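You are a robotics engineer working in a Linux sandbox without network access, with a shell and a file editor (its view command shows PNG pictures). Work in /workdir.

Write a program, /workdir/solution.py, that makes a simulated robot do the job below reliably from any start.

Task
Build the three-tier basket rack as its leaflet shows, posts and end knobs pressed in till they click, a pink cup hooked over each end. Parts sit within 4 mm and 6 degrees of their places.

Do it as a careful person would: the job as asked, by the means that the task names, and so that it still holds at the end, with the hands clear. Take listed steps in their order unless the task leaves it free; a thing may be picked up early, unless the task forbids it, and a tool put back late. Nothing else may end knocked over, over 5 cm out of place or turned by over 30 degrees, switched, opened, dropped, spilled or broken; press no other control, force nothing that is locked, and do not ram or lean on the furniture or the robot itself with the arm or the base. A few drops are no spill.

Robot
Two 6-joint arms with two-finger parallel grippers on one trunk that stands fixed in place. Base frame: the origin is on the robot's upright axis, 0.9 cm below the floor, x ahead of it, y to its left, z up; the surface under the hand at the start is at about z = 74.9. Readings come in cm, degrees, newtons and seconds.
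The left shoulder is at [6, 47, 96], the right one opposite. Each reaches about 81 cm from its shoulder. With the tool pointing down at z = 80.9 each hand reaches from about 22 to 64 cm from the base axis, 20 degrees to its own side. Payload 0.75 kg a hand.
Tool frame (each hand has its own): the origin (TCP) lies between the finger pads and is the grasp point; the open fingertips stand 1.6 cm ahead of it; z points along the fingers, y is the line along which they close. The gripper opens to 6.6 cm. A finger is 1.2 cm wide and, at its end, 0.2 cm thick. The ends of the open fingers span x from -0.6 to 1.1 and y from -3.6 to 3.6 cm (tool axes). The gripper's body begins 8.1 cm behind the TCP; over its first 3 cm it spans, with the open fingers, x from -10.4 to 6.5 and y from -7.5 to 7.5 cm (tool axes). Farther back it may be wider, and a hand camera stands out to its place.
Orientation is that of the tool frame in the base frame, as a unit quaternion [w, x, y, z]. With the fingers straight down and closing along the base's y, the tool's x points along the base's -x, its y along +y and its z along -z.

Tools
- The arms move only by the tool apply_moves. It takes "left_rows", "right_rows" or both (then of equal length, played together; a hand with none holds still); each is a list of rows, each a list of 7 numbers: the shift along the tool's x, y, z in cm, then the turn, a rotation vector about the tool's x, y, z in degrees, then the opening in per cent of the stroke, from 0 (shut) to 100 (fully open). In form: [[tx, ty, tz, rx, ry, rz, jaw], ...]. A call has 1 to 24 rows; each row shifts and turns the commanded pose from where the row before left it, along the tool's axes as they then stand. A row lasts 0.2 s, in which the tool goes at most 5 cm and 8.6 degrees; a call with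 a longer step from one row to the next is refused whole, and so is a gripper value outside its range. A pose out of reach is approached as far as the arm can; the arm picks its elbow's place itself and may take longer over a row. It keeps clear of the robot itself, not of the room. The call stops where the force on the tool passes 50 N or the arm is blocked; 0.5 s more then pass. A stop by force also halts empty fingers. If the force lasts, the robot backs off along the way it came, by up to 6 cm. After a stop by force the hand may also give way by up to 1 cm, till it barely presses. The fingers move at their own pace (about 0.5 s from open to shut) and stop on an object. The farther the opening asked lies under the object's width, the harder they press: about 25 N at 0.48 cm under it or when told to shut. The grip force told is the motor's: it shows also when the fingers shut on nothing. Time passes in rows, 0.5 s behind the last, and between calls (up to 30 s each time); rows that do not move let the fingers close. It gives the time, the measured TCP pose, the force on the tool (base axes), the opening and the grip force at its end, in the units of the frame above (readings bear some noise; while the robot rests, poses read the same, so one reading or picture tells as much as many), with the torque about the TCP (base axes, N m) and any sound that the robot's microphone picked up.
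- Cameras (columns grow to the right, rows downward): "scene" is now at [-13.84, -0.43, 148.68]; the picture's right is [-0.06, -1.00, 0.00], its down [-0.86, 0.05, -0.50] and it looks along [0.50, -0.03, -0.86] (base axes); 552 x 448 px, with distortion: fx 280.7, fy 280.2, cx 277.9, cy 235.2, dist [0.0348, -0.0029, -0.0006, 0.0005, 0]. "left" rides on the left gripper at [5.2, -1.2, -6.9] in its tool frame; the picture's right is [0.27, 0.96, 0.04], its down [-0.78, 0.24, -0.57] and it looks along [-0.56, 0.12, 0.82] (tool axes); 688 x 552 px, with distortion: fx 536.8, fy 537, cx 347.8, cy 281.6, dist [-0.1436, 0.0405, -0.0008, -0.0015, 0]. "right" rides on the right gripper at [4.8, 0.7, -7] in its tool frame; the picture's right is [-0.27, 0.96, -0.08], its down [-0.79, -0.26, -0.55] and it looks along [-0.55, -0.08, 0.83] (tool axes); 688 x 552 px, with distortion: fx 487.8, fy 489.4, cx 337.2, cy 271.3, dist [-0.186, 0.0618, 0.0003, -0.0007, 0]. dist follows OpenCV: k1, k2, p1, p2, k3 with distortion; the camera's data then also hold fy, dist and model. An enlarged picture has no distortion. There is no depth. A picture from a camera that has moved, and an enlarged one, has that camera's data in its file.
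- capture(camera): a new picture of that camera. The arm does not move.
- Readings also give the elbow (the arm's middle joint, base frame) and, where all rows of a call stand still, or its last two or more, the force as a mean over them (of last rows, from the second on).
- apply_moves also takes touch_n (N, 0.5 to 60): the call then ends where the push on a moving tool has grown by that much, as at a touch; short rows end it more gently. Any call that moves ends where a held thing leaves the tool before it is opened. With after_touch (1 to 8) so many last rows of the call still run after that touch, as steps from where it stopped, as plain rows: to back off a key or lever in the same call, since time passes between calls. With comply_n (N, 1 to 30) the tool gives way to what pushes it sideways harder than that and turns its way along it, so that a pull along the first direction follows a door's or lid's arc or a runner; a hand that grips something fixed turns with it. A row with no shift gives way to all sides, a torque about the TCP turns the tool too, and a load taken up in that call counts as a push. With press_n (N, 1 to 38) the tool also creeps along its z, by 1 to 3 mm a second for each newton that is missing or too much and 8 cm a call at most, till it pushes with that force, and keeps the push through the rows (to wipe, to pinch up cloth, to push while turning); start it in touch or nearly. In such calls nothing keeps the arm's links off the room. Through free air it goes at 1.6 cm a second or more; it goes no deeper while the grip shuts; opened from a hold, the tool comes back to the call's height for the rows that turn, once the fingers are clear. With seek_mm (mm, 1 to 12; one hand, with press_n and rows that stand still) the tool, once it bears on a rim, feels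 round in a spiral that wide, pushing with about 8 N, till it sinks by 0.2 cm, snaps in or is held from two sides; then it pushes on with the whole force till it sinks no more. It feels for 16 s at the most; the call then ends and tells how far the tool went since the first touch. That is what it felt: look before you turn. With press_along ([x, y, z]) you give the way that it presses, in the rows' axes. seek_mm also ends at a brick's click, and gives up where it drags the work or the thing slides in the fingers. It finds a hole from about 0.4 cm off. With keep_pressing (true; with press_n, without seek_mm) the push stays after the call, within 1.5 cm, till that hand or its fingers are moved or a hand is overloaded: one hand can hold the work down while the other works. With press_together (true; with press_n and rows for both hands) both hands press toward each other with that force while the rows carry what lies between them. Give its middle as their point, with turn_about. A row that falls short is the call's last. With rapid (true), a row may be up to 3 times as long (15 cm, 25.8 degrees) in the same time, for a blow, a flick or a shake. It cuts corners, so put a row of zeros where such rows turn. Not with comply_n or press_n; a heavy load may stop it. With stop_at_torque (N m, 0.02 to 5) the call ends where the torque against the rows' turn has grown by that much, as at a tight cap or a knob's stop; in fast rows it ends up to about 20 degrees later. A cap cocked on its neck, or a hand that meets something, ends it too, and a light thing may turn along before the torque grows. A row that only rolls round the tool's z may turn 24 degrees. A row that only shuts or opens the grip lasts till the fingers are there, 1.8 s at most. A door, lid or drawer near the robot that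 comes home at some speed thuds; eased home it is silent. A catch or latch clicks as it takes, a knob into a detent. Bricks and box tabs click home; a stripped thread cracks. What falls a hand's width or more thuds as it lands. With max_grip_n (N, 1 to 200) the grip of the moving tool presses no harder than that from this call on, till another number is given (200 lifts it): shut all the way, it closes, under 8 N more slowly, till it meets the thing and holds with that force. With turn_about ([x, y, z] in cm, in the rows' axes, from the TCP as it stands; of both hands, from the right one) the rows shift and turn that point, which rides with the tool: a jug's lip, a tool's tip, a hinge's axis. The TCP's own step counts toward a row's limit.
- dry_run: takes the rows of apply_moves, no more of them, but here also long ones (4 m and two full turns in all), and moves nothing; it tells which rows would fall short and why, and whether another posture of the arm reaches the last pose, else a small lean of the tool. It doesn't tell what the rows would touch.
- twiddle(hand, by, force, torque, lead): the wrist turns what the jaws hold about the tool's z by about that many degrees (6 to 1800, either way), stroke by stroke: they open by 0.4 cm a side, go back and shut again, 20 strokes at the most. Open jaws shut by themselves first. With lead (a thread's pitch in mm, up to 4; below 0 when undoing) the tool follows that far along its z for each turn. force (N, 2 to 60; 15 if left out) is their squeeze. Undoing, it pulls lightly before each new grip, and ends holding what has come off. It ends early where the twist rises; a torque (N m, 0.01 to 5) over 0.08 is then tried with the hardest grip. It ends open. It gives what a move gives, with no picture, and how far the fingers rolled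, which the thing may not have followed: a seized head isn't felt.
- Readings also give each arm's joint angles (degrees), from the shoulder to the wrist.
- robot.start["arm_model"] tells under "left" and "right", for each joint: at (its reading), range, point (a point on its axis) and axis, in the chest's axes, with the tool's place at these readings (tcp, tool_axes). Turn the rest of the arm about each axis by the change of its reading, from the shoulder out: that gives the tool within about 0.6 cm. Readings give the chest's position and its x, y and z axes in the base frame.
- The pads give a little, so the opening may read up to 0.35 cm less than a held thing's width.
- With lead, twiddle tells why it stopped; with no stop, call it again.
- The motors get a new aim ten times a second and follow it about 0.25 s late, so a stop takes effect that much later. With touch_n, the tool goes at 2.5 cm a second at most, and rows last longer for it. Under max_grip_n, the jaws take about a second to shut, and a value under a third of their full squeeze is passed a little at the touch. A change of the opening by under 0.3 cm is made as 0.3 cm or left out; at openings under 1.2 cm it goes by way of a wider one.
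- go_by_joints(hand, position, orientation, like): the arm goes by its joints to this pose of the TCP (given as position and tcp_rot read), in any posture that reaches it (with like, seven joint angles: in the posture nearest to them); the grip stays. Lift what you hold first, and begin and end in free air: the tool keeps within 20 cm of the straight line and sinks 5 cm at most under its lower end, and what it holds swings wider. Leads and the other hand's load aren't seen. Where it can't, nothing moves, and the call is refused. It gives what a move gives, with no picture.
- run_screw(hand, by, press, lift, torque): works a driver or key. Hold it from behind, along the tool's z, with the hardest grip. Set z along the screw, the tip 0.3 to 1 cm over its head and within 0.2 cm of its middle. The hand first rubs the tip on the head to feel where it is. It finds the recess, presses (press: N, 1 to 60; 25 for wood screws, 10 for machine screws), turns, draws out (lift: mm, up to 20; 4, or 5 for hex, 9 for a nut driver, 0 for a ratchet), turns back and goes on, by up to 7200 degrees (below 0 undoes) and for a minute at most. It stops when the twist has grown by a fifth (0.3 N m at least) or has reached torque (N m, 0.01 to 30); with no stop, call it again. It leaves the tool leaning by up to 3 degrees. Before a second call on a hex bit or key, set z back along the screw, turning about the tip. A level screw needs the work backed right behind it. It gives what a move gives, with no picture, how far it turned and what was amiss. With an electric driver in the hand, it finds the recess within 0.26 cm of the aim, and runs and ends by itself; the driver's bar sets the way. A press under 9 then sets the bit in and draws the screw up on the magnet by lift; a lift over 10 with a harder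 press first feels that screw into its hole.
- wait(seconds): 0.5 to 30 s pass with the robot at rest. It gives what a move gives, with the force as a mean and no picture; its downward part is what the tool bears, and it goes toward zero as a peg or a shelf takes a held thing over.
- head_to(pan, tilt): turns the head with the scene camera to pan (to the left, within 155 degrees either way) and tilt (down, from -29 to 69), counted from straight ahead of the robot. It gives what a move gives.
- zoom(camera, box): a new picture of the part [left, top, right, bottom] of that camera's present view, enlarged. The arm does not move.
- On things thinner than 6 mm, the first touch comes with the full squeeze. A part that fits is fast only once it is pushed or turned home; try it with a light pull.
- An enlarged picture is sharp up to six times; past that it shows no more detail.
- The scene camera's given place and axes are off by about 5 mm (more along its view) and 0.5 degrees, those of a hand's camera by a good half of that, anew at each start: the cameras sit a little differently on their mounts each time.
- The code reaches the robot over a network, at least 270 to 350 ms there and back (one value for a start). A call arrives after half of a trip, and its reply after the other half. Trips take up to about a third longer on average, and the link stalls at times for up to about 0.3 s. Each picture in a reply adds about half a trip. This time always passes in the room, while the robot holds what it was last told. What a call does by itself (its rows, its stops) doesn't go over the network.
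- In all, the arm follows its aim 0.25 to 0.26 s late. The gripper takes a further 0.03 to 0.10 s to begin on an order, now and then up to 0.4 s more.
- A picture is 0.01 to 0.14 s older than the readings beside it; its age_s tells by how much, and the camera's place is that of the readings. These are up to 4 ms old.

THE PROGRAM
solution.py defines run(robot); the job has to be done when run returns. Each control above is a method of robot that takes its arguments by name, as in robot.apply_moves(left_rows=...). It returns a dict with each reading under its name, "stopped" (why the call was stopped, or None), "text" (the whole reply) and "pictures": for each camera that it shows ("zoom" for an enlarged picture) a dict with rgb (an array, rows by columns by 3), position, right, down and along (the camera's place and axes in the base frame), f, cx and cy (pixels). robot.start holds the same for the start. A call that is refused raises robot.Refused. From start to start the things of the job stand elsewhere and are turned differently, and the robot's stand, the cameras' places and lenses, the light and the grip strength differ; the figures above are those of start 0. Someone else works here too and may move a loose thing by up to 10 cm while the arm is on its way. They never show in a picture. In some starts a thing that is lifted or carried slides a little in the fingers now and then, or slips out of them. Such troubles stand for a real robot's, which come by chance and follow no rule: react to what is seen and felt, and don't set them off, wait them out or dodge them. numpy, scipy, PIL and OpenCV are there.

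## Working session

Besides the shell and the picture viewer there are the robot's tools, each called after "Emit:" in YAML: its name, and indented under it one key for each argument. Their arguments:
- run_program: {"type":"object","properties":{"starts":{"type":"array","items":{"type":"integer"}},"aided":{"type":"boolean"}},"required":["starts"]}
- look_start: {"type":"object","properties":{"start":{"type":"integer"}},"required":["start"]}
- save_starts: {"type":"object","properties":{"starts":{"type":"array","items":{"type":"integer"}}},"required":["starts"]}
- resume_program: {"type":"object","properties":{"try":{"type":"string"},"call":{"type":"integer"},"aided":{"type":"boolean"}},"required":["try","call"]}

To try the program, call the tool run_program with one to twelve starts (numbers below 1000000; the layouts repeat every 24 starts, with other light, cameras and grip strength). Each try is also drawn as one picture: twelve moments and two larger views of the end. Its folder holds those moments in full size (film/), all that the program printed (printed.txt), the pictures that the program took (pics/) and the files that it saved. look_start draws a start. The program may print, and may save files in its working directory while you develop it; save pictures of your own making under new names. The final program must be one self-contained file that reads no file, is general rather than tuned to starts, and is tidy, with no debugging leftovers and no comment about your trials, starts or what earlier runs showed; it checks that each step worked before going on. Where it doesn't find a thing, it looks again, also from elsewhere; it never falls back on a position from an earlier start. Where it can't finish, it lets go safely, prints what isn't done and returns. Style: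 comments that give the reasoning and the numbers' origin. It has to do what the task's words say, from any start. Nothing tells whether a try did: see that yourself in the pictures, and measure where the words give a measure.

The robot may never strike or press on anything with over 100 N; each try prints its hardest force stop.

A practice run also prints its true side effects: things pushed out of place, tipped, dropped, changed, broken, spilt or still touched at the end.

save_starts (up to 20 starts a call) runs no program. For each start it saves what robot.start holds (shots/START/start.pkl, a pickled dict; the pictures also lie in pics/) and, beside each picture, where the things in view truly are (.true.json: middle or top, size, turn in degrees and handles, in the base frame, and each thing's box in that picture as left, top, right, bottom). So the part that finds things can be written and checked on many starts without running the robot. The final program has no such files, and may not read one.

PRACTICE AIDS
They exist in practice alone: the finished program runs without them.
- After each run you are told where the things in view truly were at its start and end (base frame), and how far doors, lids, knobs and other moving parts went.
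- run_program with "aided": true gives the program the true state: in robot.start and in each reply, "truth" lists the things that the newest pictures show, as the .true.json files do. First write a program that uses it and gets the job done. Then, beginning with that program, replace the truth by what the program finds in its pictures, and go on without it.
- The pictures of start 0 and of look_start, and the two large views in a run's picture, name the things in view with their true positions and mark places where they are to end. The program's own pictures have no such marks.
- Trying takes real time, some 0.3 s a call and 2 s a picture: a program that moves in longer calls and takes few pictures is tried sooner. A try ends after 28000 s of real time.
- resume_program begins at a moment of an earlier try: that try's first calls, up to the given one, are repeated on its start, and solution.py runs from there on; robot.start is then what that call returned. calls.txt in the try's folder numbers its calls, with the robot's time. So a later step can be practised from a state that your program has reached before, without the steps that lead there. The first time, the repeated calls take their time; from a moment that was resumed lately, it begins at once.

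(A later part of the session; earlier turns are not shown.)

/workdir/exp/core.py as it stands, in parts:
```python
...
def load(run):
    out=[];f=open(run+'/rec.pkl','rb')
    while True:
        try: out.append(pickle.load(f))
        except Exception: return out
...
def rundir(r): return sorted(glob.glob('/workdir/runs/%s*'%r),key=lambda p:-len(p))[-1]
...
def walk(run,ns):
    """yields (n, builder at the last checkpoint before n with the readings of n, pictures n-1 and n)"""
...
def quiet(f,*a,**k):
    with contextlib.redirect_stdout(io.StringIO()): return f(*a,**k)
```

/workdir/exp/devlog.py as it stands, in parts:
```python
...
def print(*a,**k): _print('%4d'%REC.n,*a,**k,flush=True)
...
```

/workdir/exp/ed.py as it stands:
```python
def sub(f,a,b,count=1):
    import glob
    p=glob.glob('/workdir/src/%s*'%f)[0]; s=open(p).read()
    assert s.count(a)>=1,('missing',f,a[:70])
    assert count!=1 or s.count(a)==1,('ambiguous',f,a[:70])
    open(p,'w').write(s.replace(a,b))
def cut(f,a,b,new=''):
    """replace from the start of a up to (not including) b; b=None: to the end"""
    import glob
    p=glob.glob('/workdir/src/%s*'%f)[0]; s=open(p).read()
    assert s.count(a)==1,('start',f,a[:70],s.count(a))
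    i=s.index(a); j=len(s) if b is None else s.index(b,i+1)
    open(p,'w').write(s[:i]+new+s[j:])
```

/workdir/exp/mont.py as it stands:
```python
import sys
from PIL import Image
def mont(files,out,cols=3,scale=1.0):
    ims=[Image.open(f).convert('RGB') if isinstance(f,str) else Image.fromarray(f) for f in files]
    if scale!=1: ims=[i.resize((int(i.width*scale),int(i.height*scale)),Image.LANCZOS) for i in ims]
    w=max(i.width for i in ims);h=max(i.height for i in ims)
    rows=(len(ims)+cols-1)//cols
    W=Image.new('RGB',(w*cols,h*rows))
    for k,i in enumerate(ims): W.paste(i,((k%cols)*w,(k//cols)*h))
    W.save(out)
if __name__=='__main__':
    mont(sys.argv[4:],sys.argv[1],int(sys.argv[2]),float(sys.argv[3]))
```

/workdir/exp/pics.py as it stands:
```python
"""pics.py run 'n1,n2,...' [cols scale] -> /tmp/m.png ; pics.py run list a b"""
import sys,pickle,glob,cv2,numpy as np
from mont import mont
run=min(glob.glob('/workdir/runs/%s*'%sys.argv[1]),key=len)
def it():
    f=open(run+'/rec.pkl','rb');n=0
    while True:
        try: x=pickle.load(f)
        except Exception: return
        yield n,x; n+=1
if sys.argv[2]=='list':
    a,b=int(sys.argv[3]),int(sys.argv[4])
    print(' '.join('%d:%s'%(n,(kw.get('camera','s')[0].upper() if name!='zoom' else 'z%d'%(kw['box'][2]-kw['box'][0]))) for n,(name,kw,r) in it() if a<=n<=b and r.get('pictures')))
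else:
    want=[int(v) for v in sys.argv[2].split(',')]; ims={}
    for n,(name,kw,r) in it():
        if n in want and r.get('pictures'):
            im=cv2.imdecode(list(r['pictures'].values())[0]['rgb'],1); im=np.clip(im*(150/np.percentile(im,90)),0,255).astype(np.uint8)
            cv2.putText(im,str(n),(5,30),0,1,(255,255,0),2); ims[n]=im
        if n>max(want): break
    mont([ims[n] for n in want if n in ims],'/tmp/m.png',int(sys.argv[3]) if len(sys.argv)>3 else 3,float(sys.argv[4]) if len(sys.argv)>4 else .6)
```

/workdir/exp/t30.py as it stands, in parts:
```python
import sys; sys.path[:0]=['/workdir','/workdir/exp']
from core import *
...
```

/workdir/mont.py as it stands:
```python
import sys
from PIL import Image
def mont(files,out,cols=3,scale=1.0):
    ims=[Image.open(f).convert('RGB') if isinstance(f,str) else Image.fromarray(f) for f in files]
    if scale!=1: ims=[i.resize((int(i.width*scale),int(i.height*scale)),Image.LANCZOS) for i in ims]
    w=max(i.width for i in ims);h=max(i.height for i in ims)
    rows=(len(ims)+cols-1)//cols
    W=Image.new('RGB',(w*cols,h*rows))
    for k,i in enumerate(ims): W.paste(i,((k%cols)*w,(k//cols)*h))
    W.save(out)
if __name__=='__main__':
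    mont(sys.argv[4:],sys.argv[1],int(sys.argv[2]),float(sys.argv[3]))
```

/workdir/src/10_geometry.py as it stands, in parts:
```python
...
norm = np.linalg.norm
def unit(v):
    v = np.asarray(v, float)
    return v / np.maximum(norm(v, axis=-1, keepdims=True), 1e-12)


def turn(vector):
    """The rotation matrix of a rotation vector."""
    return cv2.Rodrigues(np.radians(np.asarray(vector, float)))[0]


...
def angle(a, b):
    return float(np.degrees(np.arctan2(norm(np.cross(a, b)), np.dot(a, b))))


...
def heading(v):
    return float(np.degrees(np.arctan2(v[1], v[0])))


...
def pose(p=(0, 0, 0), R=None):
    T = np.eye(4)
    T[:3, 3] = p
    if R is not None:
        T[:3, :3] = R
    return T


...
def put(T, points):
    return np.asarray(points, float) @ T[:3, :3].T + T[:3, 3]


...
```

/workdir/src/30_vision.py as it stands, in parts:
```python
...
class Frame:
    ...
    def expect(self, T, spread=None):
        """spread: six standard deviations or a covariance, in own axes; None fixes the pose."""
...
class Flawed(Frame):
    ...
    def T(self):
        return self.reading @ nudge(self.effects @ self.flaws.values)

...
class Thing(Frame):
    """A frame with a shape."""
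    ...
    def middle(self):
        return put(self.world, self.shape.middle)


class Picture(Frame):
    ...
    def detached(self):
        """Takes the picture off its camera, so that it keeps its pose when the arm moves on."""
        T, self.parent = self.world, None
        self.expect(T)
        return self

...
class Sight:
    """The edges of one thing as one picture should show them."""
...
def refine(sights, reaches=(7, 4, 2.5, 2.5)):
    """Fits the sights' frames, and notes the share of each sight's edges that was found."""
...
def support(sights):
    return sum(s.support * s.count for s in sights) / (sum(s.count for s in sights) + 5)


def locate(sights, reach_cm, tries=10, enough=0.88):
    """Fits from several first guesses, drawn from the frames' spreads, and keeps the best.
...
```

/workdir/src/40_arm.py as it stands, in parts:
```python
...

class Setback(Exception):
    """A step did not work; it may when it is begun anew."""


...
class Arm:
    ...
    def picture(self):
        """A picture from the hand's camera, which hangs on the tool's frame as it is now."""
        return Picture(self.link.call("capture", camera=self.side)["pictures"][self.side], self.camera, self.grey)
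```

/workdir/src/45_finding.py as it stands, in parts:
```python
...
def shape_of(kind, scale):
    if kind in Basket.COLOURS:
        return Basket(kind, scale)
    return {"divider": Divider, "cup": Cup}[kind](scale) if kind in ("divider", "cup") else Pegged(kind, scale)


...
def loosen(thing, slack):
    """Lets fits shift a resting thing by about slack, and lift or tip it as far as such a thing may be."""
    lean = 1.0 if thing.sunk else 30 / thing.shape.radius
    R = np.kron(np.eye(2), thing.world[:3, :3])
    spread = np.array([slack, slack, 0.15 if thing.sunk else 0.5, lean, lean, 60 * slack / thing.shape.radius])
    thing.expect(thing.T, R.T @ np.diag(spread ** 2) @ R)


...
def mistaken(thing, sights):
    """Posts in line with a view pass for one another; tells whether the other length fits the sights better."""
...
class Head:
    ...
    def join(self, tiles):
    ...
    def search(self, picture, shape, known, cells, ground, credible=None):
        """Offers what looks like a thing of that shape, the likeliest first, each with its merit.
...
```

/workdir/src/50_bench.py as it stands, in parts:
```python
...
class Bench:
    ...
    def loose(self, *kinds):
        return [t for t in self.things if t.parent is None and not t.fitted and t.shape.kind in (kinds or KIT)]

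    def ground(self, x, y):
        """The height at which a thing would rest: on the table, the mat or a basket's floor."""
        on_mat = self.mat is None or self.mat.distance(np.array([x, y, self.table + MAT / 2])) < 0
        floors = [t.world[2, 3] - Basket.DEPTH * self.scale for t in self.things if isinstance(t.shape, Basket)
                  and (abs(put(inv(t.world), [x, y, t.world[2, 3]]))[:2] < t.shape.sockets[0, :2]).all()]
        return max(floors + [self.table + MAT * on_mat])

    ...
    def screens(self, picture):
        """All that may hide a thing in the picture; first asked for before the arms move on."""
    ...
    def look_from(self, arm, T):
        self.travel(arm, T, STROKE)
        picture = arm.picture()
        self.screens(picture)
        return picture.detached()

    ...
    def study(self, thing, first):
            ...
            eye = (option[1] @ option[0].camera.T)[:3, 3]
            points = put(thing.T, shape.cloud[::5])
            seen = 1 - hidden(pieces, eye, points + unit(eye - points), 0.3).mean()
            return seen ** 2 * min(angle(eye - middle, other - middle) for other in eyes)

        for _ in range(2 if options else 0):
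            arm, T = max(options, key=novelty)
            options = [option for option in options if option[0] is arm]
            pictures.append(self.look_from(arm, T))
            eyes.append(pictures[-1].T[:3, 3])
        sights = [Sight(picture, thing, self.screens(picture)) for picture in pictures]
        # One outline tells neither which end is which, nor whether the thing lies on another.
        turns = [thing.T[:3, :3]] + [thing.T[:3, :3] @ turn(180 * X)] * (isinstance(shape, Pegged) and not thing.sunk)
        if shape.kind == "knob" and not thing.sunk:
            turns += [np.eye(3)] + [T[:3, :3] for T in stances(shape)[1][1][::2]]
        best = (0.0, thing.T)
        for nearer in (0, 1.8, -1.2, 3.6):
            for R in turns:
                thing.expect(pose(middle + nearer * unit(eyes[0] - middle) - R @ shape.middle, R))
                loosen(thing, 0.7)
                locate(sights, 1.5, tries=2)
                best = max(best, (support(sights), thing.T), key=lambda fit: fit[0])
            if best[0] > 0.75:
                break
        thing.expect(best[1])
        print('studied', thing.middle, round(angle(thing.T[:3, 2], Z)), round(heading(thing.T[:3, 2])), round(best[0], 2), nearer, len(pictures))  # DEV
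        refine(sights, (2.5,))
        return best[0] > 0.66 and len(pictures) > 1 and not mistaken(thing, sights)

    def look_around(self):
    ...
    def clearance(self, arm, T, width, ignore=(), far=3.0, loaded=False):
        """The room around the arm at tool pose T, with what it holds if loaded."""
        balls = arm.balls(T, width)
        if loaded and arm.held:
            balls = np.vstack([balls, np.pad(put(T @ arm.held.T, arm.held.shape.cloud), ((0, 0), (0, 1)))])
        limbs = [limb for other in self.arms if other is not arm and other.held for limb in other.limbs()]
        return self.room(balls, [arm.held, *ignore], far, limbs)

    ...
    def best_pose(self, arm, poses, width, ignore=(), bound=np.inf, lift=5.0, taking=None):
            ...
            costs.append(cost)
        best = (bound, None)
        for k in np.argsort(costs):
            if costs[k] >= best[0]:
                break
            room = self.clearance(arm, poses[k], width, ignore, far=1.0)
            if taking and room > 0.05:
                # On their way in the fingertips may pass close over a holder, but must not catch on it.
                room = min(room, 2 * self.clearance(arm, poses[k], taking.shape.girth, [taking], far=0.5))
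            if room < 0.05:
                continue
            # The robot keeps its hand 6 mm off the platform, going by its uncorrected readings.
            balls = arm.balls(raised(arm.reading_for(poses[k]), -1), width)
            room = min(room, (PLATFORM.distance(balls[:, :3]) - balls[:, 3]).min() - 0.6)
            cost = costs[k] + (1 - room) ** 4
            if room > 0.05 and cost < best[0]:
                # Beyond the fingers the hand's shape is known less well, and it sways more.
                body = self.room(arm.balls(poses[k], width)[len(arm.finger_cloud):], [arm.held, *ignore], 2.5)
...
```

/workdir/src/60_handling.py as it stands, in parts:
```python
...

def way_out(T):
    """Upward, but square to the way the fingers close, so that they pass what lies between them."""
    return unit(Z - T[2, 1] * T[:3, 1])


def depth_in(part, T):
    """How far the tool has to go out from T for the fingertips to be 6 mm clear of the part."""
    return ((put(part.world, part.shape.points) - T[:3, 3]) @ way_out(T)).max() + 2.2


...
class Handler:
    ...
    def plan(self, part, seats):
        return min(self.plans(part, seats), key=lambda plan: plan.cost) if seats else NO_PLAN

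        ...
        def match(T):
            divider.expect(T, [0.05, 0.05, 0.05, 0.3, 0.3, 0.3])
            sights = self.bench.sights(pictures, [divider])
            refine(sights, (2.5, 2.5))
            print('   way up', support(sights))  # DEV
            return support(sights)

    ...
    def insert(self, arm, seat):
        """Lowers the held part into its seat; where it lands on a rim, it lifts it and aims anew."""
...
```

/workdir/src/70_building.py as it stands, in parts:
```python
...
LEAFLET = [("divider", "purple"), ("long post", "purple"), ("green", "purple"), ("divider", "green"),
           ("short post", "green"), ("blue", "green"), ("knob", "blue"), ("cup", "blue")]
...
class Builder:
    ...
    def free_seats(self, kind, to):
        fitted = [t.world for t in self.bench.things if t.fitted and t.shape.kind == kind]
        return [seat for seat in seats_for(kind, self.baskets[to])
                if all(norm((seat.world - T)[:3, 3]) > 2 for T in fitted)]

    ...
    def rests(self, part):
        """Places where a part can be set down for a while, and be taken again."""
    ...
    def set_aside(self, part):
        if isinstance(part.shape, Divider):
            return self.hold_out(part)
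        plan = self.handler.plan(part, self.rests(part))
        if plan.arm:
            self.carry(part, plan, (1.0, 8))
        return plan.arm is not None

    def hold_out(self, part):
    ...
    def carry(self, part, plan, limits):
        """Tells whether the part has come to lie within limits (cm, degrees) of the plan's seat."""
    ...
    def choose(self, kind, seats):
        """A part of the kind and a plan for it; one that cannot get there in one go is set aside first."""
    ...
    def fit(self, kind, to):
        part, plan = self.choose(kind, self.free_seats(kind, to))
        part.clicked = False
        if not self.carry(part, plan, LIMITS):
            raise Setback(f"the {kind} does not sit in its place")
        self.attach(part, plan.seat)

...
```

```bash
cd /workdir && grep -E "TAKE knob|seated|studied" runs/021_start24/log.txt | sed 's/  */ /g' | cut -c1-150 | head -12; exp/lg 021_start24 923 950 | cut -c1-140; python3 exp/pics.py 021_start24 876,877,887,888,922,923 3 0.7
```

```text
 73 studied [ 36.96 -10.57 76. ] 95 107 0.92 0 3
 79 studied [27.45 17.12 76.08] 92 13 0.89 0 3
 79 TAKE knob t=173.2 left cost 3.17 open 4.4 tilt 4 [27.45 17.12 76.08] -> [30.02 33.85 76.1 ] [-55. 25. 117. 6. 36. -73.]
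 105 seated False [-0.68 -0. 0.16 -0.25 2.99 -0. ] [(0.89, 104), (0.88, 111)]
 105 TAKE knob t=237.7 right cost 2.17 open 3.7 tilt 39 [ 36.96 -10.57 76. ] -> [ 33.23 -29.27 76.15] [ 63. 60. 58. -30. 89. -35.]
 132 seated False [ 0.05 -0.07 -0.18 -0.05 -0.11 0. ] []
 137 studied [ 33.3 -29.28 76.42] 0 -165 0.97 0 3
 137 TAKE knob t=327.0 left cost 0.41 open 4.4 tilt 16 [40.82 0.76 77.63] -> [24.72 33.39 76.15] [ -48. 50. 64. -16. 58. -117.]
 165 seated False [ 0.07 -0.14 -0.05 -0.86 -0.14 0. ] [(1.0, 84), (0.94, 70)]
 165 TAKE knob t=405.5 right cost 0.32 open 4.4 tilt 8 [41.5 -3.93 77.66] -> [ 27.74 -29.54 76.15] [50. 47. 68. 1. 57. -9.]
 193 seated False [ 0.18 0.1 -0.15 14.67 -9.01 0. ] [(0.95, 59), (0.75, 65)]
 197 studied [ 27.6 -29.57 76.9 ] 176 -109 0.8 0 3
 923 seen [-0.54 -0.15 0.05] [7.45 4.05 1.21] [(0.51, 98), (0.67, 91)]
 923 lost knob [32.95 -29.25 75.86]
 923 Setback: the knob is not where it was
 932 ? knob 0.95 [36.1 15.56 76.48] 145
 936 studied [34.7 13.16 79.03] 76 -140 0.61 3.6 3
 936 ? knob 0.93 [32.55 -29.68 75.8] 91
 941 studied [32.41 -29.63 75.92] 95 88 0.96 0 3
 941 TAKE knob t=1863.5 right cost 1.32 open 3.2 tilt 40 [32.41 -29.63 75.92] -> [34.35 -8.24 98.25] [52. 36. 109. -30. 68. -14.]
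 945 seen [-0.13 0.06 0.2] [-0.75 0.35 -9.29] [(0.97, 104), (1.0, 19)]
```

View /tmp/m.png

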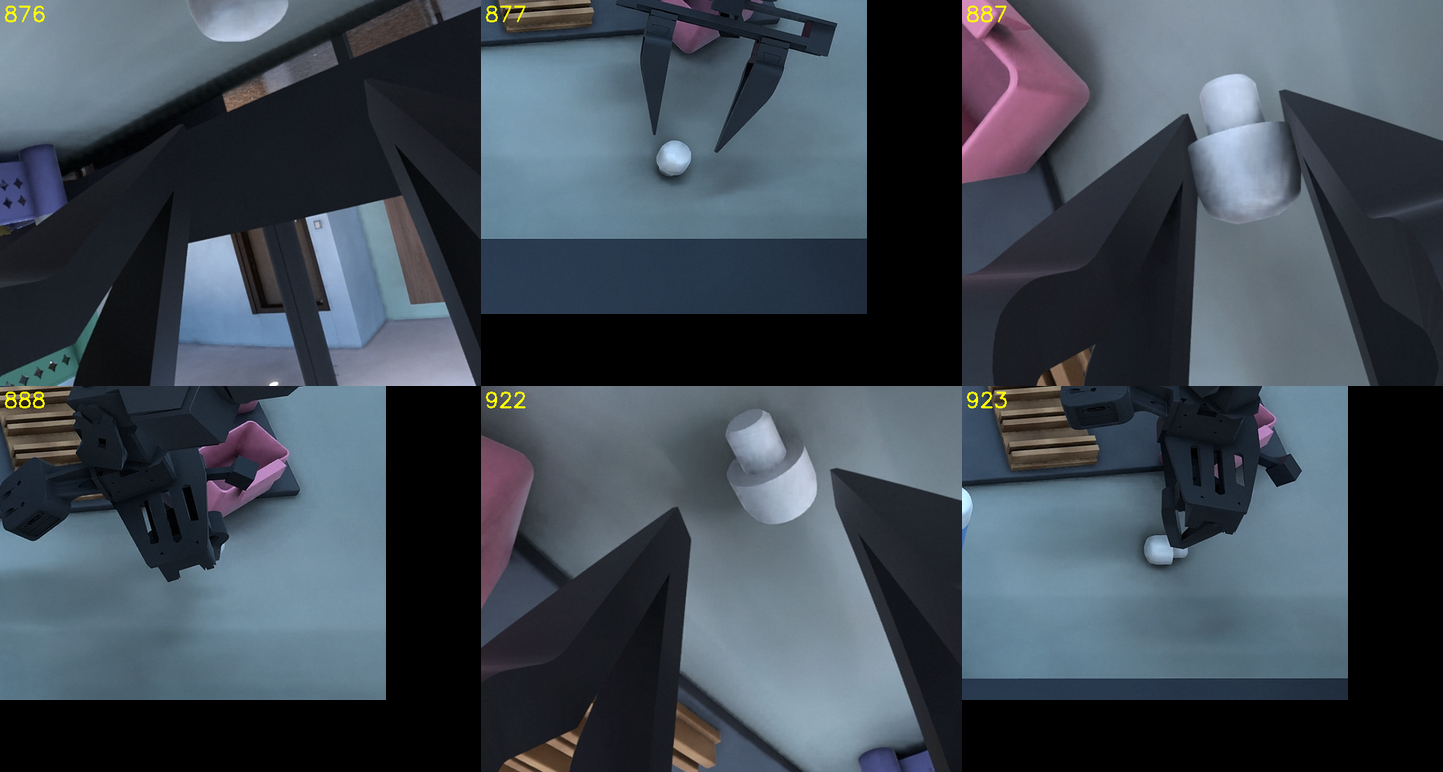

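```bash
cd /workdir && cat > exp/t31.py <<'E'
"""replay the studies of runs: t31.py RUN..."""
import sys; sys.path[:0]=['/workdir','/workdir/exp']
from core import *
import re
for run in sys.argv[1:]:
    run,_,only=run.partition(':')
    names=[l.split()[0:4] for l in open(rundir(run)+'/calls.txt')]
    f=open(rundir(run)+'/rec.pkl','rb'); caps=[]; zooms=[]; n=0
    st=[]; kind=None
    for l in open(rundir(run)+'/log.txt'):
        m=re.search(r'(TAKE|\?) (\w+( post)?)',l)
        if m: kind=m.group(2)
        m=re.match(r'\s*(\d+) studied \[(.*?)\] (\S+) (\S+) (\S+)',l)
        if m and (not only or m.group(1) in only.split(',')): st.append((int(m.group(1)),kind,np.array(m.group(2).split(),float),float(m.group(3)),float(m.group(4)),m.group(5)))
    if not st: continue
    for n in range(st[-1][0]+1):
        name,kw,x=pickle.load(f)
        if name=='capture' and kw['camera']!='scene': caps.append(n)
    for n,kind,mid,tilt,hd,was in st:
        ns=[c for c in caps if c<=n][-2:]; pics=[]
        try:
            for k,b,p in walk(run,ns):
                B=b.bench; B.things=[t for t in B.things if norm(t.middle-mid)>1.5]
                B.screens(p[-1]); pics.append(p[-1].detached())
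        except IndexError: continue
        sh=shape_of(kind,B.scale); R=turn(Z*hd)@turn(Y*tilt)
        out=[]
        for sg in (None,.1):
            row=[]
            for Rk in (R,R@turn(180*X)):
                best=(0,None)
                for dz in (0,-.8,.8):
                    t=Thing(sh,pose(mid+dz*Z-Rk@sh.middle,Rk)); loosen(t,.7)
                    for p in pics: p.expect(p.prior,sg and [sg]*3+[.01]*3)
                    s=[Sight(p,t,B.screens(p)) for p in pics]; locate(s,1.5,tries=2)
                    best=max(best,(support(s),round(angle(t.T[:3,2],Z)),round(put(t.T,sh.points)[:,2].min()-B.ground(*t.middle[:2]),2)))
                row.append('%.2f %d %.2f'%best)
            out.append(' / '.join(row))
        print(run[-2:],n,kind,was,' | '.join(out),[round(90-angle(p.T[:3,3]-mid,Z)) for p in pics])
E
(python3 exp/t31.py  021_start24 021_start25 021_start27 021_start14 > /tmp/o1 2>&1 & python3 exp/t31.py 021_start38 021_start40 021_start45 021_start34 > /tmp/o2 2>&1; wait); cat /tmp/o1 /tmp/o2 | sed 's/  */ /g'
```

```text
24 137 knob 0.97 0.97 0 -0.01 / 0.96 178 0.56 | 0.97 0 0.10 / 0.96 178 0.57 [62, 68]
24 197 knob 0.8 0.95 178 0.46 / 0.97 1 -0.07 | 0.95 178 0.53 / 0.97 0 0.12 [59, 76]
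24 936 knob 0.61 0.62 68 3.03 / 0.53 101 3.47 | 0.62 68 2.98 / 0.70 112 1.68 [49, 50]
24 941 knob 0.96 0.94 95 -0.20 / 0.60 111 -0.52 | 0.96 96 0.02 / 0.64 109 -0.44 [58, 65]
25 136 knob 0.83 0.97 0 0.10 / 0.84 178 0.70 | 0.97 0 0.15 / 0.83 177 0.75 [58, 54]
25 170 knob 0.76 0.96 0 -0.09 / 0.79 178 0.43 | 0.95 0 -0.08 / 0.88 177 0.36 [56, 54]
27 180 knob 0.76 0.93 2 -0.07 / 0.81 177 0.49 | 0.97 0 0.08 / 0.94 179 0.42 [59, 63]
38 135 knob 0.73 0.93 2 0.03 / 0.81 179 0.64 | 0.96 0 0.09 / 0.89 178 0.60 [58, 68]
40 249 short post 0.64 0.84 0 0.18 / 0.54 175 0.32 | 0.86 0 0.18 / 0.57 174 -1.03 [52, 56]
40 785 short post 0.44 0.29 103 -1.52 / 0.29 79 -2.22 | 0.30 103 -2.16 / 0.30 78 -2.32 [66, 75]
40 790 short post 0.66 0.87 0 -0.00 / 0.61 180 -0.18 | 0.86 0 0.02 / 0.62 179 -0.54 [47, 44]
```

```bash
cd /workdir && cat > /tmp/p.py <<'E'
import sys; sys.path.insert(0,'/workdir/exp')
from ed import *
sub('50','''            pictures.append(self.look_from(arm, T))
            eyes.append(pictures[-1].T[:3, 3])
''','''            picture = self.look_from(arm, T)
            # Far from where they were calibrated, the cameras disagree by a millimetre or two.
            picture.expect(picture.T, [0.1, 0.1, 0.1, 0.01, 0.01, 0.01])
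            pictures.append(picture)
            eyes.append(picture.T[:3, 3])
''')
sub('50','''        best = (0.0, thing.T)
        for nearer in (0, 1.8, -1.2, 3.6):''','''        best = (-1.0, thing.T)
        for nearer in (0, 1.8, -1.2, 3.6):''')
sub('50','''                best = max(best, (support(sights), thing.T), key=lambda fit: fit[0])
            if best[0] > 0.75:
                break
        thing.expect(best[1])
        print('studied', thing.middle, round(angle(thing.T[:3, 2], Z)), round(heading(thing.T[:3, 2])), round(best[0], 2), nearer, len(pictures))  # DEV
        refine(sights, (2.5,))
        return best[0] > 0.66 and len(pictures) > 1 and not mistaken(thing, sights)
''','''                # From above a knob looks the same either way up, but the wrong way it would float.
                afloat = abs(put(thing.T, shape.points)[:, 2].min() - self.ground(*thing.middle[:2]))
                best = max(best, (support(sights) - 0.15 * min(afloat, 0.6), thing.T), key=lambda fit: fit[0])
            if best[0] > 0.72:
                break
        thing.expect(best[1])
        refine(sights)
        print('studied', thing.middle, round(angle(thing.T[:3, 2], Z)), round(heading(thing.T[:3, 2])), round(support(sights), 2), nearer, [round(s.support, 2) for s in sights])  # DEV
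        return support(sights) > 0.68 and len(pictures) > 1 and not mistaken(thing, sights)
''')
sub('50','''                room = min(room, 2 * self.clearance(arm, poses[k], taking.shape.girth, [taking], far=0.5))
''','''                room = min(room, 2 * self.clearance(arm, poses[k], taking.shape.girth, [taking], far=0.5),
                           *(self.clearance(arm, pose(height * way_out(poses[k])) @ poses[k], width, [taking], 1.0)
                             for height in (1.5, 3, 5)))
''')
cut('60','def way_out(T)','def depth_in')
sub('40','''class Setback(Exception):''','''def way_out(T):
    """Upward, but square to the way the fingers close, so that they pass what lies between them."""
    return unit(Z - T[2, 1] * T[:3, 1])


class Setback(Exception):''')
sub('70','''        if plan.arm:
            self.carry(part, plan, (1.0, 8))
        return plan.arm is not None
''','''        if plan.arm and not self.carry(part, plan, (1.0, 8)) and part not in self.bench.things:
            raise Setback(f"the {part.shape.kind} is not seen where it was set down")
        return plan.arm is not None
''')
E
python3 /tmp/p.py; python3 exp/lint.py; cat > /tmp/a.py <<'E'
import sys; sys.path[:0]=['/workdir','/workdir/exp']
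from core import *
import re
for run in sys.argv[1:]:
    takes={}
    for l in open(rundir(run)+'/log.txt'):
        m=re.match(r'\s*(\d+) TAKE (\w+( post)?) \S+ (\w+) cost (\S+) .*?\[(.*?)\] -> \[(.*?)\]',l)
        if m and float(m.group(5))>1.2 and m.group(2) in ('knob','long post','short post'): takes[int(m.group(1))]=m.group(2),m.group(5),np.array(m.group(6).split(),float),np.array(m.group(7).split(),float)
    for n,b,pics in walk(run,list(takes)):
        k,c,at_,to=takes[n]; B=b.bench
        parts=[t for t in B.loose(k) if norm(t.middle-at_)<1]
        if not parts: continue
        seats=b.rests(parts[0]) if abs(to[1])>20 else b.free_seats(k,dict(LEAFLET)[k])
        t=time.time(); p=quiet(b.handler.plan,parts[0],seats); print(run[-2:],n,'%s %s->%.2f'%(k,c,p.cost),round(time.time()-t,1))
E
(python3 /tmp/a.py 021_start33 021_start14 021_start17 021_start24 021_start25 021_start27 020_start15 020_start22 020_start23> /tmp/o1 2>&1 & python3 /tmp/a.py 021_start28 021_start31 021_start34  021_start40 021_start45 020_start26 020_start35 020_start44 > /tmp/o2 2>&1; wait); cat /tmp/o1 /tmp/o2 | tr '\n' ';'
```

```text
14 85 knob 3.50->3.50 17.5;24 79 knob 3.17->3.17 23.2;24 105 knob 2.17->2.17 34.1;24 745 knob 1.35->1.35 5.5;24 871 knob 4.87->5.09 3.8;24 919 knob 1.40->1.40 5.1;24 941 knob 1.32->1.32 3.9;25 78 knob 3.36->3.36 9.2;27 94 knob 1.72->1.72 37.7;15 81 knob 3.14->3.14 20.8;15 688 knob 1.25->1.25 4.6;22 76 knob 3.28->3.28 22.8;22 774 knob 1.25->1.25 4.9;23 78 knob 3.59->3.59 11.8;23 638 knob 1.36->1.36 5.5;28 116 knob 3.98->3.97 8.1;28 710 knob 1.38->1.38 5.5;31 75 knob 3.24->3.24 39.6;31 711 knob 1.51->1.51 4.5;34 82 knob 3.93->3.93 11.7;34 582 short post 1.52->1.52 5.0;34 782 knob 1.47->1.47 5.7;40 86 knob 3.20->3.20 15.0;40 112 knob 2.76->2.76 13.2;40 199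 short post 2.19->2.06 4.8;40 216 short post 2.33->2.33 5.6;40 866 knob 1.35->1.35 5.1;35 80 knob 2.62->2.62 32.2;44 73 knob 1.87->1.87 33.3;
```

```bash
cd /workdir && ./mk && cp -r src bak/src_023 && df -h /workdir | tail -1 && du -sh runs
```

```text
/dev/vda        252G   14G   68G  17% /
13G	runs
```

Emit:
run_program:
  starts: [25,33,29,30,32,36,37,39,42,43,46,47]

```text
start 25: the simulator could not run this start; take another

start 33: the simulator could not run this start; take another

start 29: the simulator could not run this start; take another

start 30: the simulator could not run this start; take another

start 32: the simulator could not run this start; take another

start 36: the simulator could not run this start; take another

start 37: the simulator could not run this start; take another

start 39: the simulator could not run this start; take another

start 42: the simulator could not run this start; take another

start 43: the simulator could not run this start; take another

start 46: the simulator could not run this start; take another

start 47: the simulator could not run this start; take another
```

```bash
cd /workdir && python3 -c "import ast;ast.parse(open('solution.py').read());print('parses')" && python3 -c "import solution; print('imports')" && ls runs | tail -4; free -g | head -2; uptime
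```

```text
parses
imports
023_start42
023_start43
023_start46
023_start47
               total        used        free      shared  buff/cache   available
Mem:               3           0           2           0           0           3
 20:19:47 up 10:19,  0 users,  load average: 2.82, 7.19, 7.63
```

Emit:
look_start:
  start: 33

```text
time: 0.0
left_position: [40.03, 12.11, 96.5]
left_tcp_rot: [-0.005, 0.001, 1.0, 0.005]
left_wrist_force: [0.0, -0.5, 0.1]
left_torque: [0.05, -0.02, 0.01]
left_width: 6.6
left_grip_force: 0.0
left_joint angles: [45.7, 27.7, 0.0, 68.6, 0.1, 84.6, 45.5]
left_elbow: [19.41, 33.2, 119.8]
right_position: [31.67, -15.96, 105.78]
right_tcp_rot: [-0.003, 0.0, 1.0, -0.004]
right_wrist_force: [0.4, 0.9, 0.4]
right_torque: [-0.03, 0.05, 0.0]
right_width: 6.6
right_grip_force: 0.0
right_joint angles: [50.4, 8.8, 0.0, 79.2, 0.0, 92.6, 50.3]
right_elbow: [12.71, -38.89, 124.7]
chest position: [0.0, 0.01, 96.0]
chest axes: [[1.0, 0.0001, 0.0], [-0.0001, 1.0, 0.0], [0.0, 0.0, 1.0]]
head pan, tilt: [-12.8, 43.7]
pictures: runs/024_start33/pics/000_scene.png, runs/024_start33/pics/000_right.png, runs/024_start33/pics/000_left.png
```

```bash
cd /workdir && for d in runs/023*; do echo "$d $(ls $d | tr '\n' ' ') $(tail -1 $d/log.txt 2>/dev/null | cut -c1-80)"; done; dmesg 2>/dev/null | tail -5; ps aux --sort=-rss | head -5 | cut -c1-200; df -h /tmp | tail -1
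```

```text
runs/023_start25 ck.pkl log.txt pics printed.txt rec.pkl solution.py   248 TAKE divider t=625.4 right cost 0.28 open 1.6 tilt 8 [ 46.9  -19.15  77.87]
runs/023_start29 ck.pkl log.txt pics printed.txt rec.pkl solution.py   215 TAKE divider t=651.9 right cost 0.05 open 2.3 tilt 0 [ 43.75 -24.05  77.96]
runs/023_start30 ck.pkl log.txt pics printed.txt rec.pkl solution.py   202 TAKE purple t=571.6 left cost 0.51 open 2.3 tilt 16 [53.94  4.68 77.43] -> 
runs/023_start32 ck.pkl log.txt pics printed.txt rec.pkl solution.py   352    PRESS left [-68.  16. 105.   0.  59.   7.] [-0.14  0.05  0.22]
runs/023_start33 ck.pkl log.txt pics printed.txt rec.pkl solution.py   215 TAKE divider t=543.2 right cost 0.08 open 1.6 tilt 0 [ 44.02 -19.82  76.98]
runs/023_start36 ck.pkl log.txt pics printed.txt rec.pkl solution.py   303      down [0.24 1.16] 0.1 -1.9 0
runs/023_start37 ck.pkl log.txt pics printed.txt rec.pkl solution.py   210 TAKE divider t=552.3 right cost 0.06 open 2.3 tilt 0 [ 39.3  -33.48  78.  ]
runs/023_start39 ck.pkl log.txt pics printed.txt rec.pkl solution.py   321      press [ 0.04 -0.05 -0.01] -0.25 [ 3.9 -9.6 15.8] 2
runs/023_start42 ck.pkl log.txt pics printed.txt rec.pkl solution.py   233 TAKE divider t=596.9 right cost 0.10 open 1.6 tilt 1 [ 52.09 -20.55  77.43]
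runs/023_start43 ck.pkl log.txt pics printed.txt rec.pkl solution.py   256    at pick [-0.01  0.03  0.07] [-0.01 -0.02  0.48] [0.7 0.1 5.2]
runs/023_start46 ck.pkl log.txt pics printed.txt rec.pkl solution.py   266    lifted [-0.19 -0.12  1.93] [-0.24  0.24 -0.13] [ 0.7  0.4 -8.4]
runs/023_start47 ck.pkl log.txt pics printed.txt rec.pkl solution.py   469    seen [-0.12 -0.04 -0.06] [0.46 0.06 0.09] [(0.98, 128), (0.95, 118)]
USER       PID %CPU %MEM    VSZ   RSS TTY      STAT START   TIME COMMAND
root         1  0.4  0.3  66068 14144 ?        S<Ll 10:00   2:34 /process_api --firecracker-init --addr 0.0.0.0:2024 --max-ws-buffer-size 32768 --block-local-connections --log-vsock-port 5002 --contro
agent      451  0.0  0.1   6892  5864 ?        Ss   10:00   0:00 bash /dev/fd/3
agent     9958  0.0  0.1   7112  4212 ?        R    20:23   0:00 ps aux --sort=-rss
/dev/vda        252G   15G   67G  19% /
```

```bash
cd /workdir && cat src/10_geometry.py
```

```text
import collections
import contextlib
import copy
import functools
import itertools

import cv2
import numpy as np
from scipy import ndimage
from scipy.optimize import linear_sum_assignment
from scipy.spatial import ConvexHull
from scipy.spatial.transform import Rotation

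# ----------------------------------------------------------------------------
# Geometry. Lengths are in cm, angles in degrees, poses are 4 x 4 matrices.
# ----------------------------------------------------------------------------

X, Y, Z = np.eye(3)
norm = np.linalg.norm


def unit(v):
    v = np.asarray(v, float)
    return v / np.maximum(norm(v, axis=-1, keepdims=True), 1e-12)


def turn(vector):
    """The rotation matrix of a rotation vector."""
    return cv2.Rodrigues(np.radians(np.asarray(vector, float)))[0]


def turn_of(R):
    return Rotation.from_matrix(R[:3, :3]).as_rotvec(degrees=True)


def angle(a, b):
    return float(np.degrees(np.arctan2(norm(np.cross(a, b)), np.dot(a, b))))


def swing(a, b):
    """The shortest rotation that takes direction a to direction b."""
    return turn(unit(np.cross(a, b)) * angle(a, b))


def heading(v):
    return float(np.degrees(np.arctan2(v[1], v[0])))


def toward(degrees):
    return np.array([np.cos(np.radians(degrees)), np.sin(np.radians(degrees)), 0.0])


def wrap(degrees, period=360.0):
    return (degrees + period / 2) % period - period / 2


def pose(p=(0, 0, 0), R=None):
    T = np.eye(4)
    T[:3, 3] = p
    if R is not None:
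        T[:3, :3] = R
    return T


def raised(T, height):
    return pose(height * Z) @ T


def spun(degrees):
    return pose(R=turn(Z * degrees))


def inv(T):
    return pose(-T[:3, :3].T @ T[:3, 3], T[:3, :3].T)


def put(T, points):
    return np.asarray(points, float) @ T[:3, :3].T + T[:3, 3]


def nudge(v):
    """The pose of a shift v[:3] and a rotation vector v[3:]."""
    return pose(v[:3], turn(v[3:6]))


def gap(A, B):
    """The six numbers v with B = A @ nudge(v)."""
    D = inv(A) @ B
    return np.r_[D[:3, 3], turn_of(D)]


def between(A, B, pace):
    """Poses on the straight way from A up to B, at most pace cm and 7 degrees apart."""
    step = gap(A, B)
    count = int(max(norm(step[:3]) / pace, norm(step[3:]) / 7)) + 1
    return [A @ nudge(step * (i + 1) / count) for i in range(count)]


def squared(M):
    """The rotation nearest to a matrix whose entries were rounded."""
    u, _, v = np.linalg.svd(M)
    return u @ v


def ring(radius, z, count=24, centre=(0, 0)):
    a = np.arange(count) * 2 * np.pi / count
    return np.c_[centre[0] + radius * np.cos(a), centre[1] + radius * np.sin(a), np.full(count, float(z))]


def corners(xs, ys, zs):
    return np.array(list(itertools.product(xs, ys, zs)), float)


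def skin(points, spacing):
    """Points all over the hull of the given ones, about spacing apart."""
    out = [points]
    for a, b, c in points[ConvexHull(points).simplices]:
        n = int(1.5 * max(norm(b - a), norm(c - a), norm(c - b)) / spacing) + 1
        u, v = np.array([(i, j) for i in range(n + 1) for j in range(n + 1 - i)]).T[..., None] / n
        out.append(a + u * (b - a) + v * (c - a))
    out = np.vstack(out)
    return out[np.unique(np.round(out / spacing), axis=0, return_index=True)[1]]


class Convex:
    """A convex piece of a thing, for outlines, lines of sight and clearances."""

    def __init__(self, points, planes=None):
        self.points = np.asarray(points, float)
        if planes is None:
            planes = np.unique(ConvexHull(self.points).equations.round(5), axis=0)
        self.planes = planes
        self.centre = (self.points.max(0) + self.points.min(0)) / 2
        self.radius = norm(self.points - self.centre, axis=1).max()

    def at(self, T):
        normals = self.planes[:, :3] @ T[:3, :3].T
        return Convex(put(T, self.points), np.c_[normals, self.planes[:, 3] - normals @ T[:3, 3]])

    def distance(self, points):
        """Below 0 inside; outside it never exceeds the true distance."""
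        return (points @ self.planes[:, :3].T + self.planes[:, 3]).max(axis=-1)

    def hides(self, eye, points, margin):
        """Which lines of sight cross the piece when it is grown by margin."""
        a = self.planes[:, :3] @ eye + self.planes[:, 3] - margin
        b = (points - eye) @ self.planes[:, :3].T
        t = -a / np.where(abs(b) < 1e-9, 1e-9, b)
        enter = np.where(b <= -1e-9, t, 0.0).max(axis=1)
        leave = np.where(b > -1e-9, t, 1.0).min(axis=1)
        return np.maximum(enter, 0.0) < np.minimum(leave, 1.0)


class Patch:
    """A low obstacle of any outline, given as a mask on a grid of points."""

    def __init__(self, grid, mask):
        self.origin, self.step = grid[0, 0], grid[1, 0, 0] - grid[0, 0, 0]
        self.map = (ndimage.distance_transform_edt(~mask) - ndimage.distance_transform_edt(mask)) * self.step
        self.centre, self.radius = self.origin, np.inf

    def distance(self, points):
        cells = ((points - self.origin)[:, :2] / self.step).T
        beside = ndimage.map_coordinates(self.map, cells, order=1, mode="nearest")
        return np.maximum(beside, points[:, 2] - self.origin[2])


@functools.lru_cache(maxsize=100)
def placed(pieces, numbers):
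    return [piece.at(np.reshape(numbers, (4, 4))) for piece in pieces]


def hidden(pieces, eye, points, margin):
    out = np.zeros(len(points), bool)
    rays = unit(points - eye)
    for piece in pieces:
        near = ~out & (norm(np.cross(rays, piece.centre - eye), axis=1) < piece.radius + 2 * abs(margin))
        if near.any():
            out[near] = piece.hides(eye, points[near], margin)
    return out
```

```bash
cd /workdir && rm -rf runs/00* runs/01[0-5]*; cat > /tmp/a.py <<'E'
import sys; sys.path[:0]=['/workdir','/workdir/exp']
from core import *
import cProfile,pstats
for run,n,k,to in (('023_start37',210,'divider','purple'),):
  for n,b,pics in walk(run,[n]):
    pr=cProfile.Profile(); t=time.time(); pr.enable()
    part,p=b.choose(k,b.free_seats(k,to)); pr.disable(); print(p.cost,time.time()-t)
    pstats.Stats(pr).sort_stats('cumtime').print_stats(16)
for n,b,pics in walk('021_start31',[75]):
    pr=cProfile.Profile(); t=time.time(); pr.enable()
    part=min(b.bench.loose('knob'),key=lambda t:t.middle[0])
    p=b.handler.plan(part,b.rests(part)); pr.disable(); print(p.cost,time.time()-t)
    pstats.Stats(pr).sort_stats('cumtime').print_stats(16)
E
python3 /tmp/a.py | grep -v "^$" | cut -c1-130; grep -h real runs/021*/log.txt | tr '\n' ';'
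```

```text
0.0555046775987362 2.0645554065704346
         1487373 function calls (1487260 primitive calls) in 2.064 seconds
   Ordered by: cumulative time
   List reduced from 207 to 16 due to restriction <16>
   ncalls  tottime  percall  cumtime  percall filename:lineno(function)
        1    0.000    0.000    2.064    2.064 SRC:2578(choose)
        4    0.001    0.000    2.055    0.514 SRC:1932(plans)
      738    0.011    0.000    2.015    0.003 SRC:1836(best_pose)
       85    0.004    0.000    1.757    0.021 SRC:1917(takings)
      511    0.002    0.000    1.092    0.002 SRC:1775(clearance)
      612    0.320    0.001    0.996    0.002 SRC:1759(room)
     2030    0.014    0.000    0.589    0.000 SRC:994(strain)
      380    0.002    0.000    0.586    0.002 SRC:1854(<genexpr>)
     1847    0.033    0.000    0.559    0.000 SRC:974(flaw_effects)
    37738    0.429    0.000    0.429    0.000 {method 'reduce' of 'numpy.ufunc' objects}
     4728    0.112    0.000    0.320    0.000 SRC:952(joints)
      162    0.001    0.000    0.296    0.002 SRC:1947(place_pose)
     5301    0.051    0.000    0.210    0.000 SRC:140(distance)
      743    0.027    0.000    0.207    0.000 SRC:1003(balls)
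3.2447611265852623 47.97705030441284
         37207470 function calls (37207466 primitive calls) in 47.973 seconds
   Ordered by: cumulative time
   List reduced from 193 to 16 due to restriction <16>
   ncalls  tottime  percall  cumtime  percall filename:lineno(function)
        1    0.000    0.000   47.885   47.885 SRC:1944(plan)
        1    0.041    0.041   47.885   47.885 SRC:1932(plans)
     9342    0.270    0.000   46.070    0.005 SRC:1836(best_pose)
     8748    0.163    0.000   40.930    0.005 SRC:1947(place_pose)
    14866    0.043    0.000   24.864    0.002 SRC:1775(clearance)
    15786    7.306    0.000   21.491    0.001 SRC:1759(room)
    68154    0.365    0.000   16.531    0.000 SRC:994(strain)
    48344    0.792    0.000   13.840    0.000 SRC:974(flaw_effects)
   775710    9.279    0.000    9.279    0.000 {method 'reduce' of 'numpy.ufunc' objects}
   124898    2.750    0.000    7.866    0.000 SRC:952(joints)
       82    0.010    0.000    6.910    0.084 SRC:1917(takings)
   833911    0.793    0.000    4.999    0.000 SRC:27(turn)
    17676    0.562    0.000    4.474    0.000 SRC:1003(balls)
   833911    4.076    0.000    4.076    0.000 {Rodrigues}
1050 real 2629 cpu 333; 987 real 2431 cpu 309;1080 real 2711 cpu 318; 979 real 2314 cpu 257;1044 real 2684 cpu 340; 972 real 2455 cpu 296; 974 real 2494 cpu 305; 496 real 1814 cpu 378;1048 real 2768 cpu 337;1003 real 2698 cpu 378;1132 real 2736 cpu 347; 967 real 2590 cpu 332;
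```

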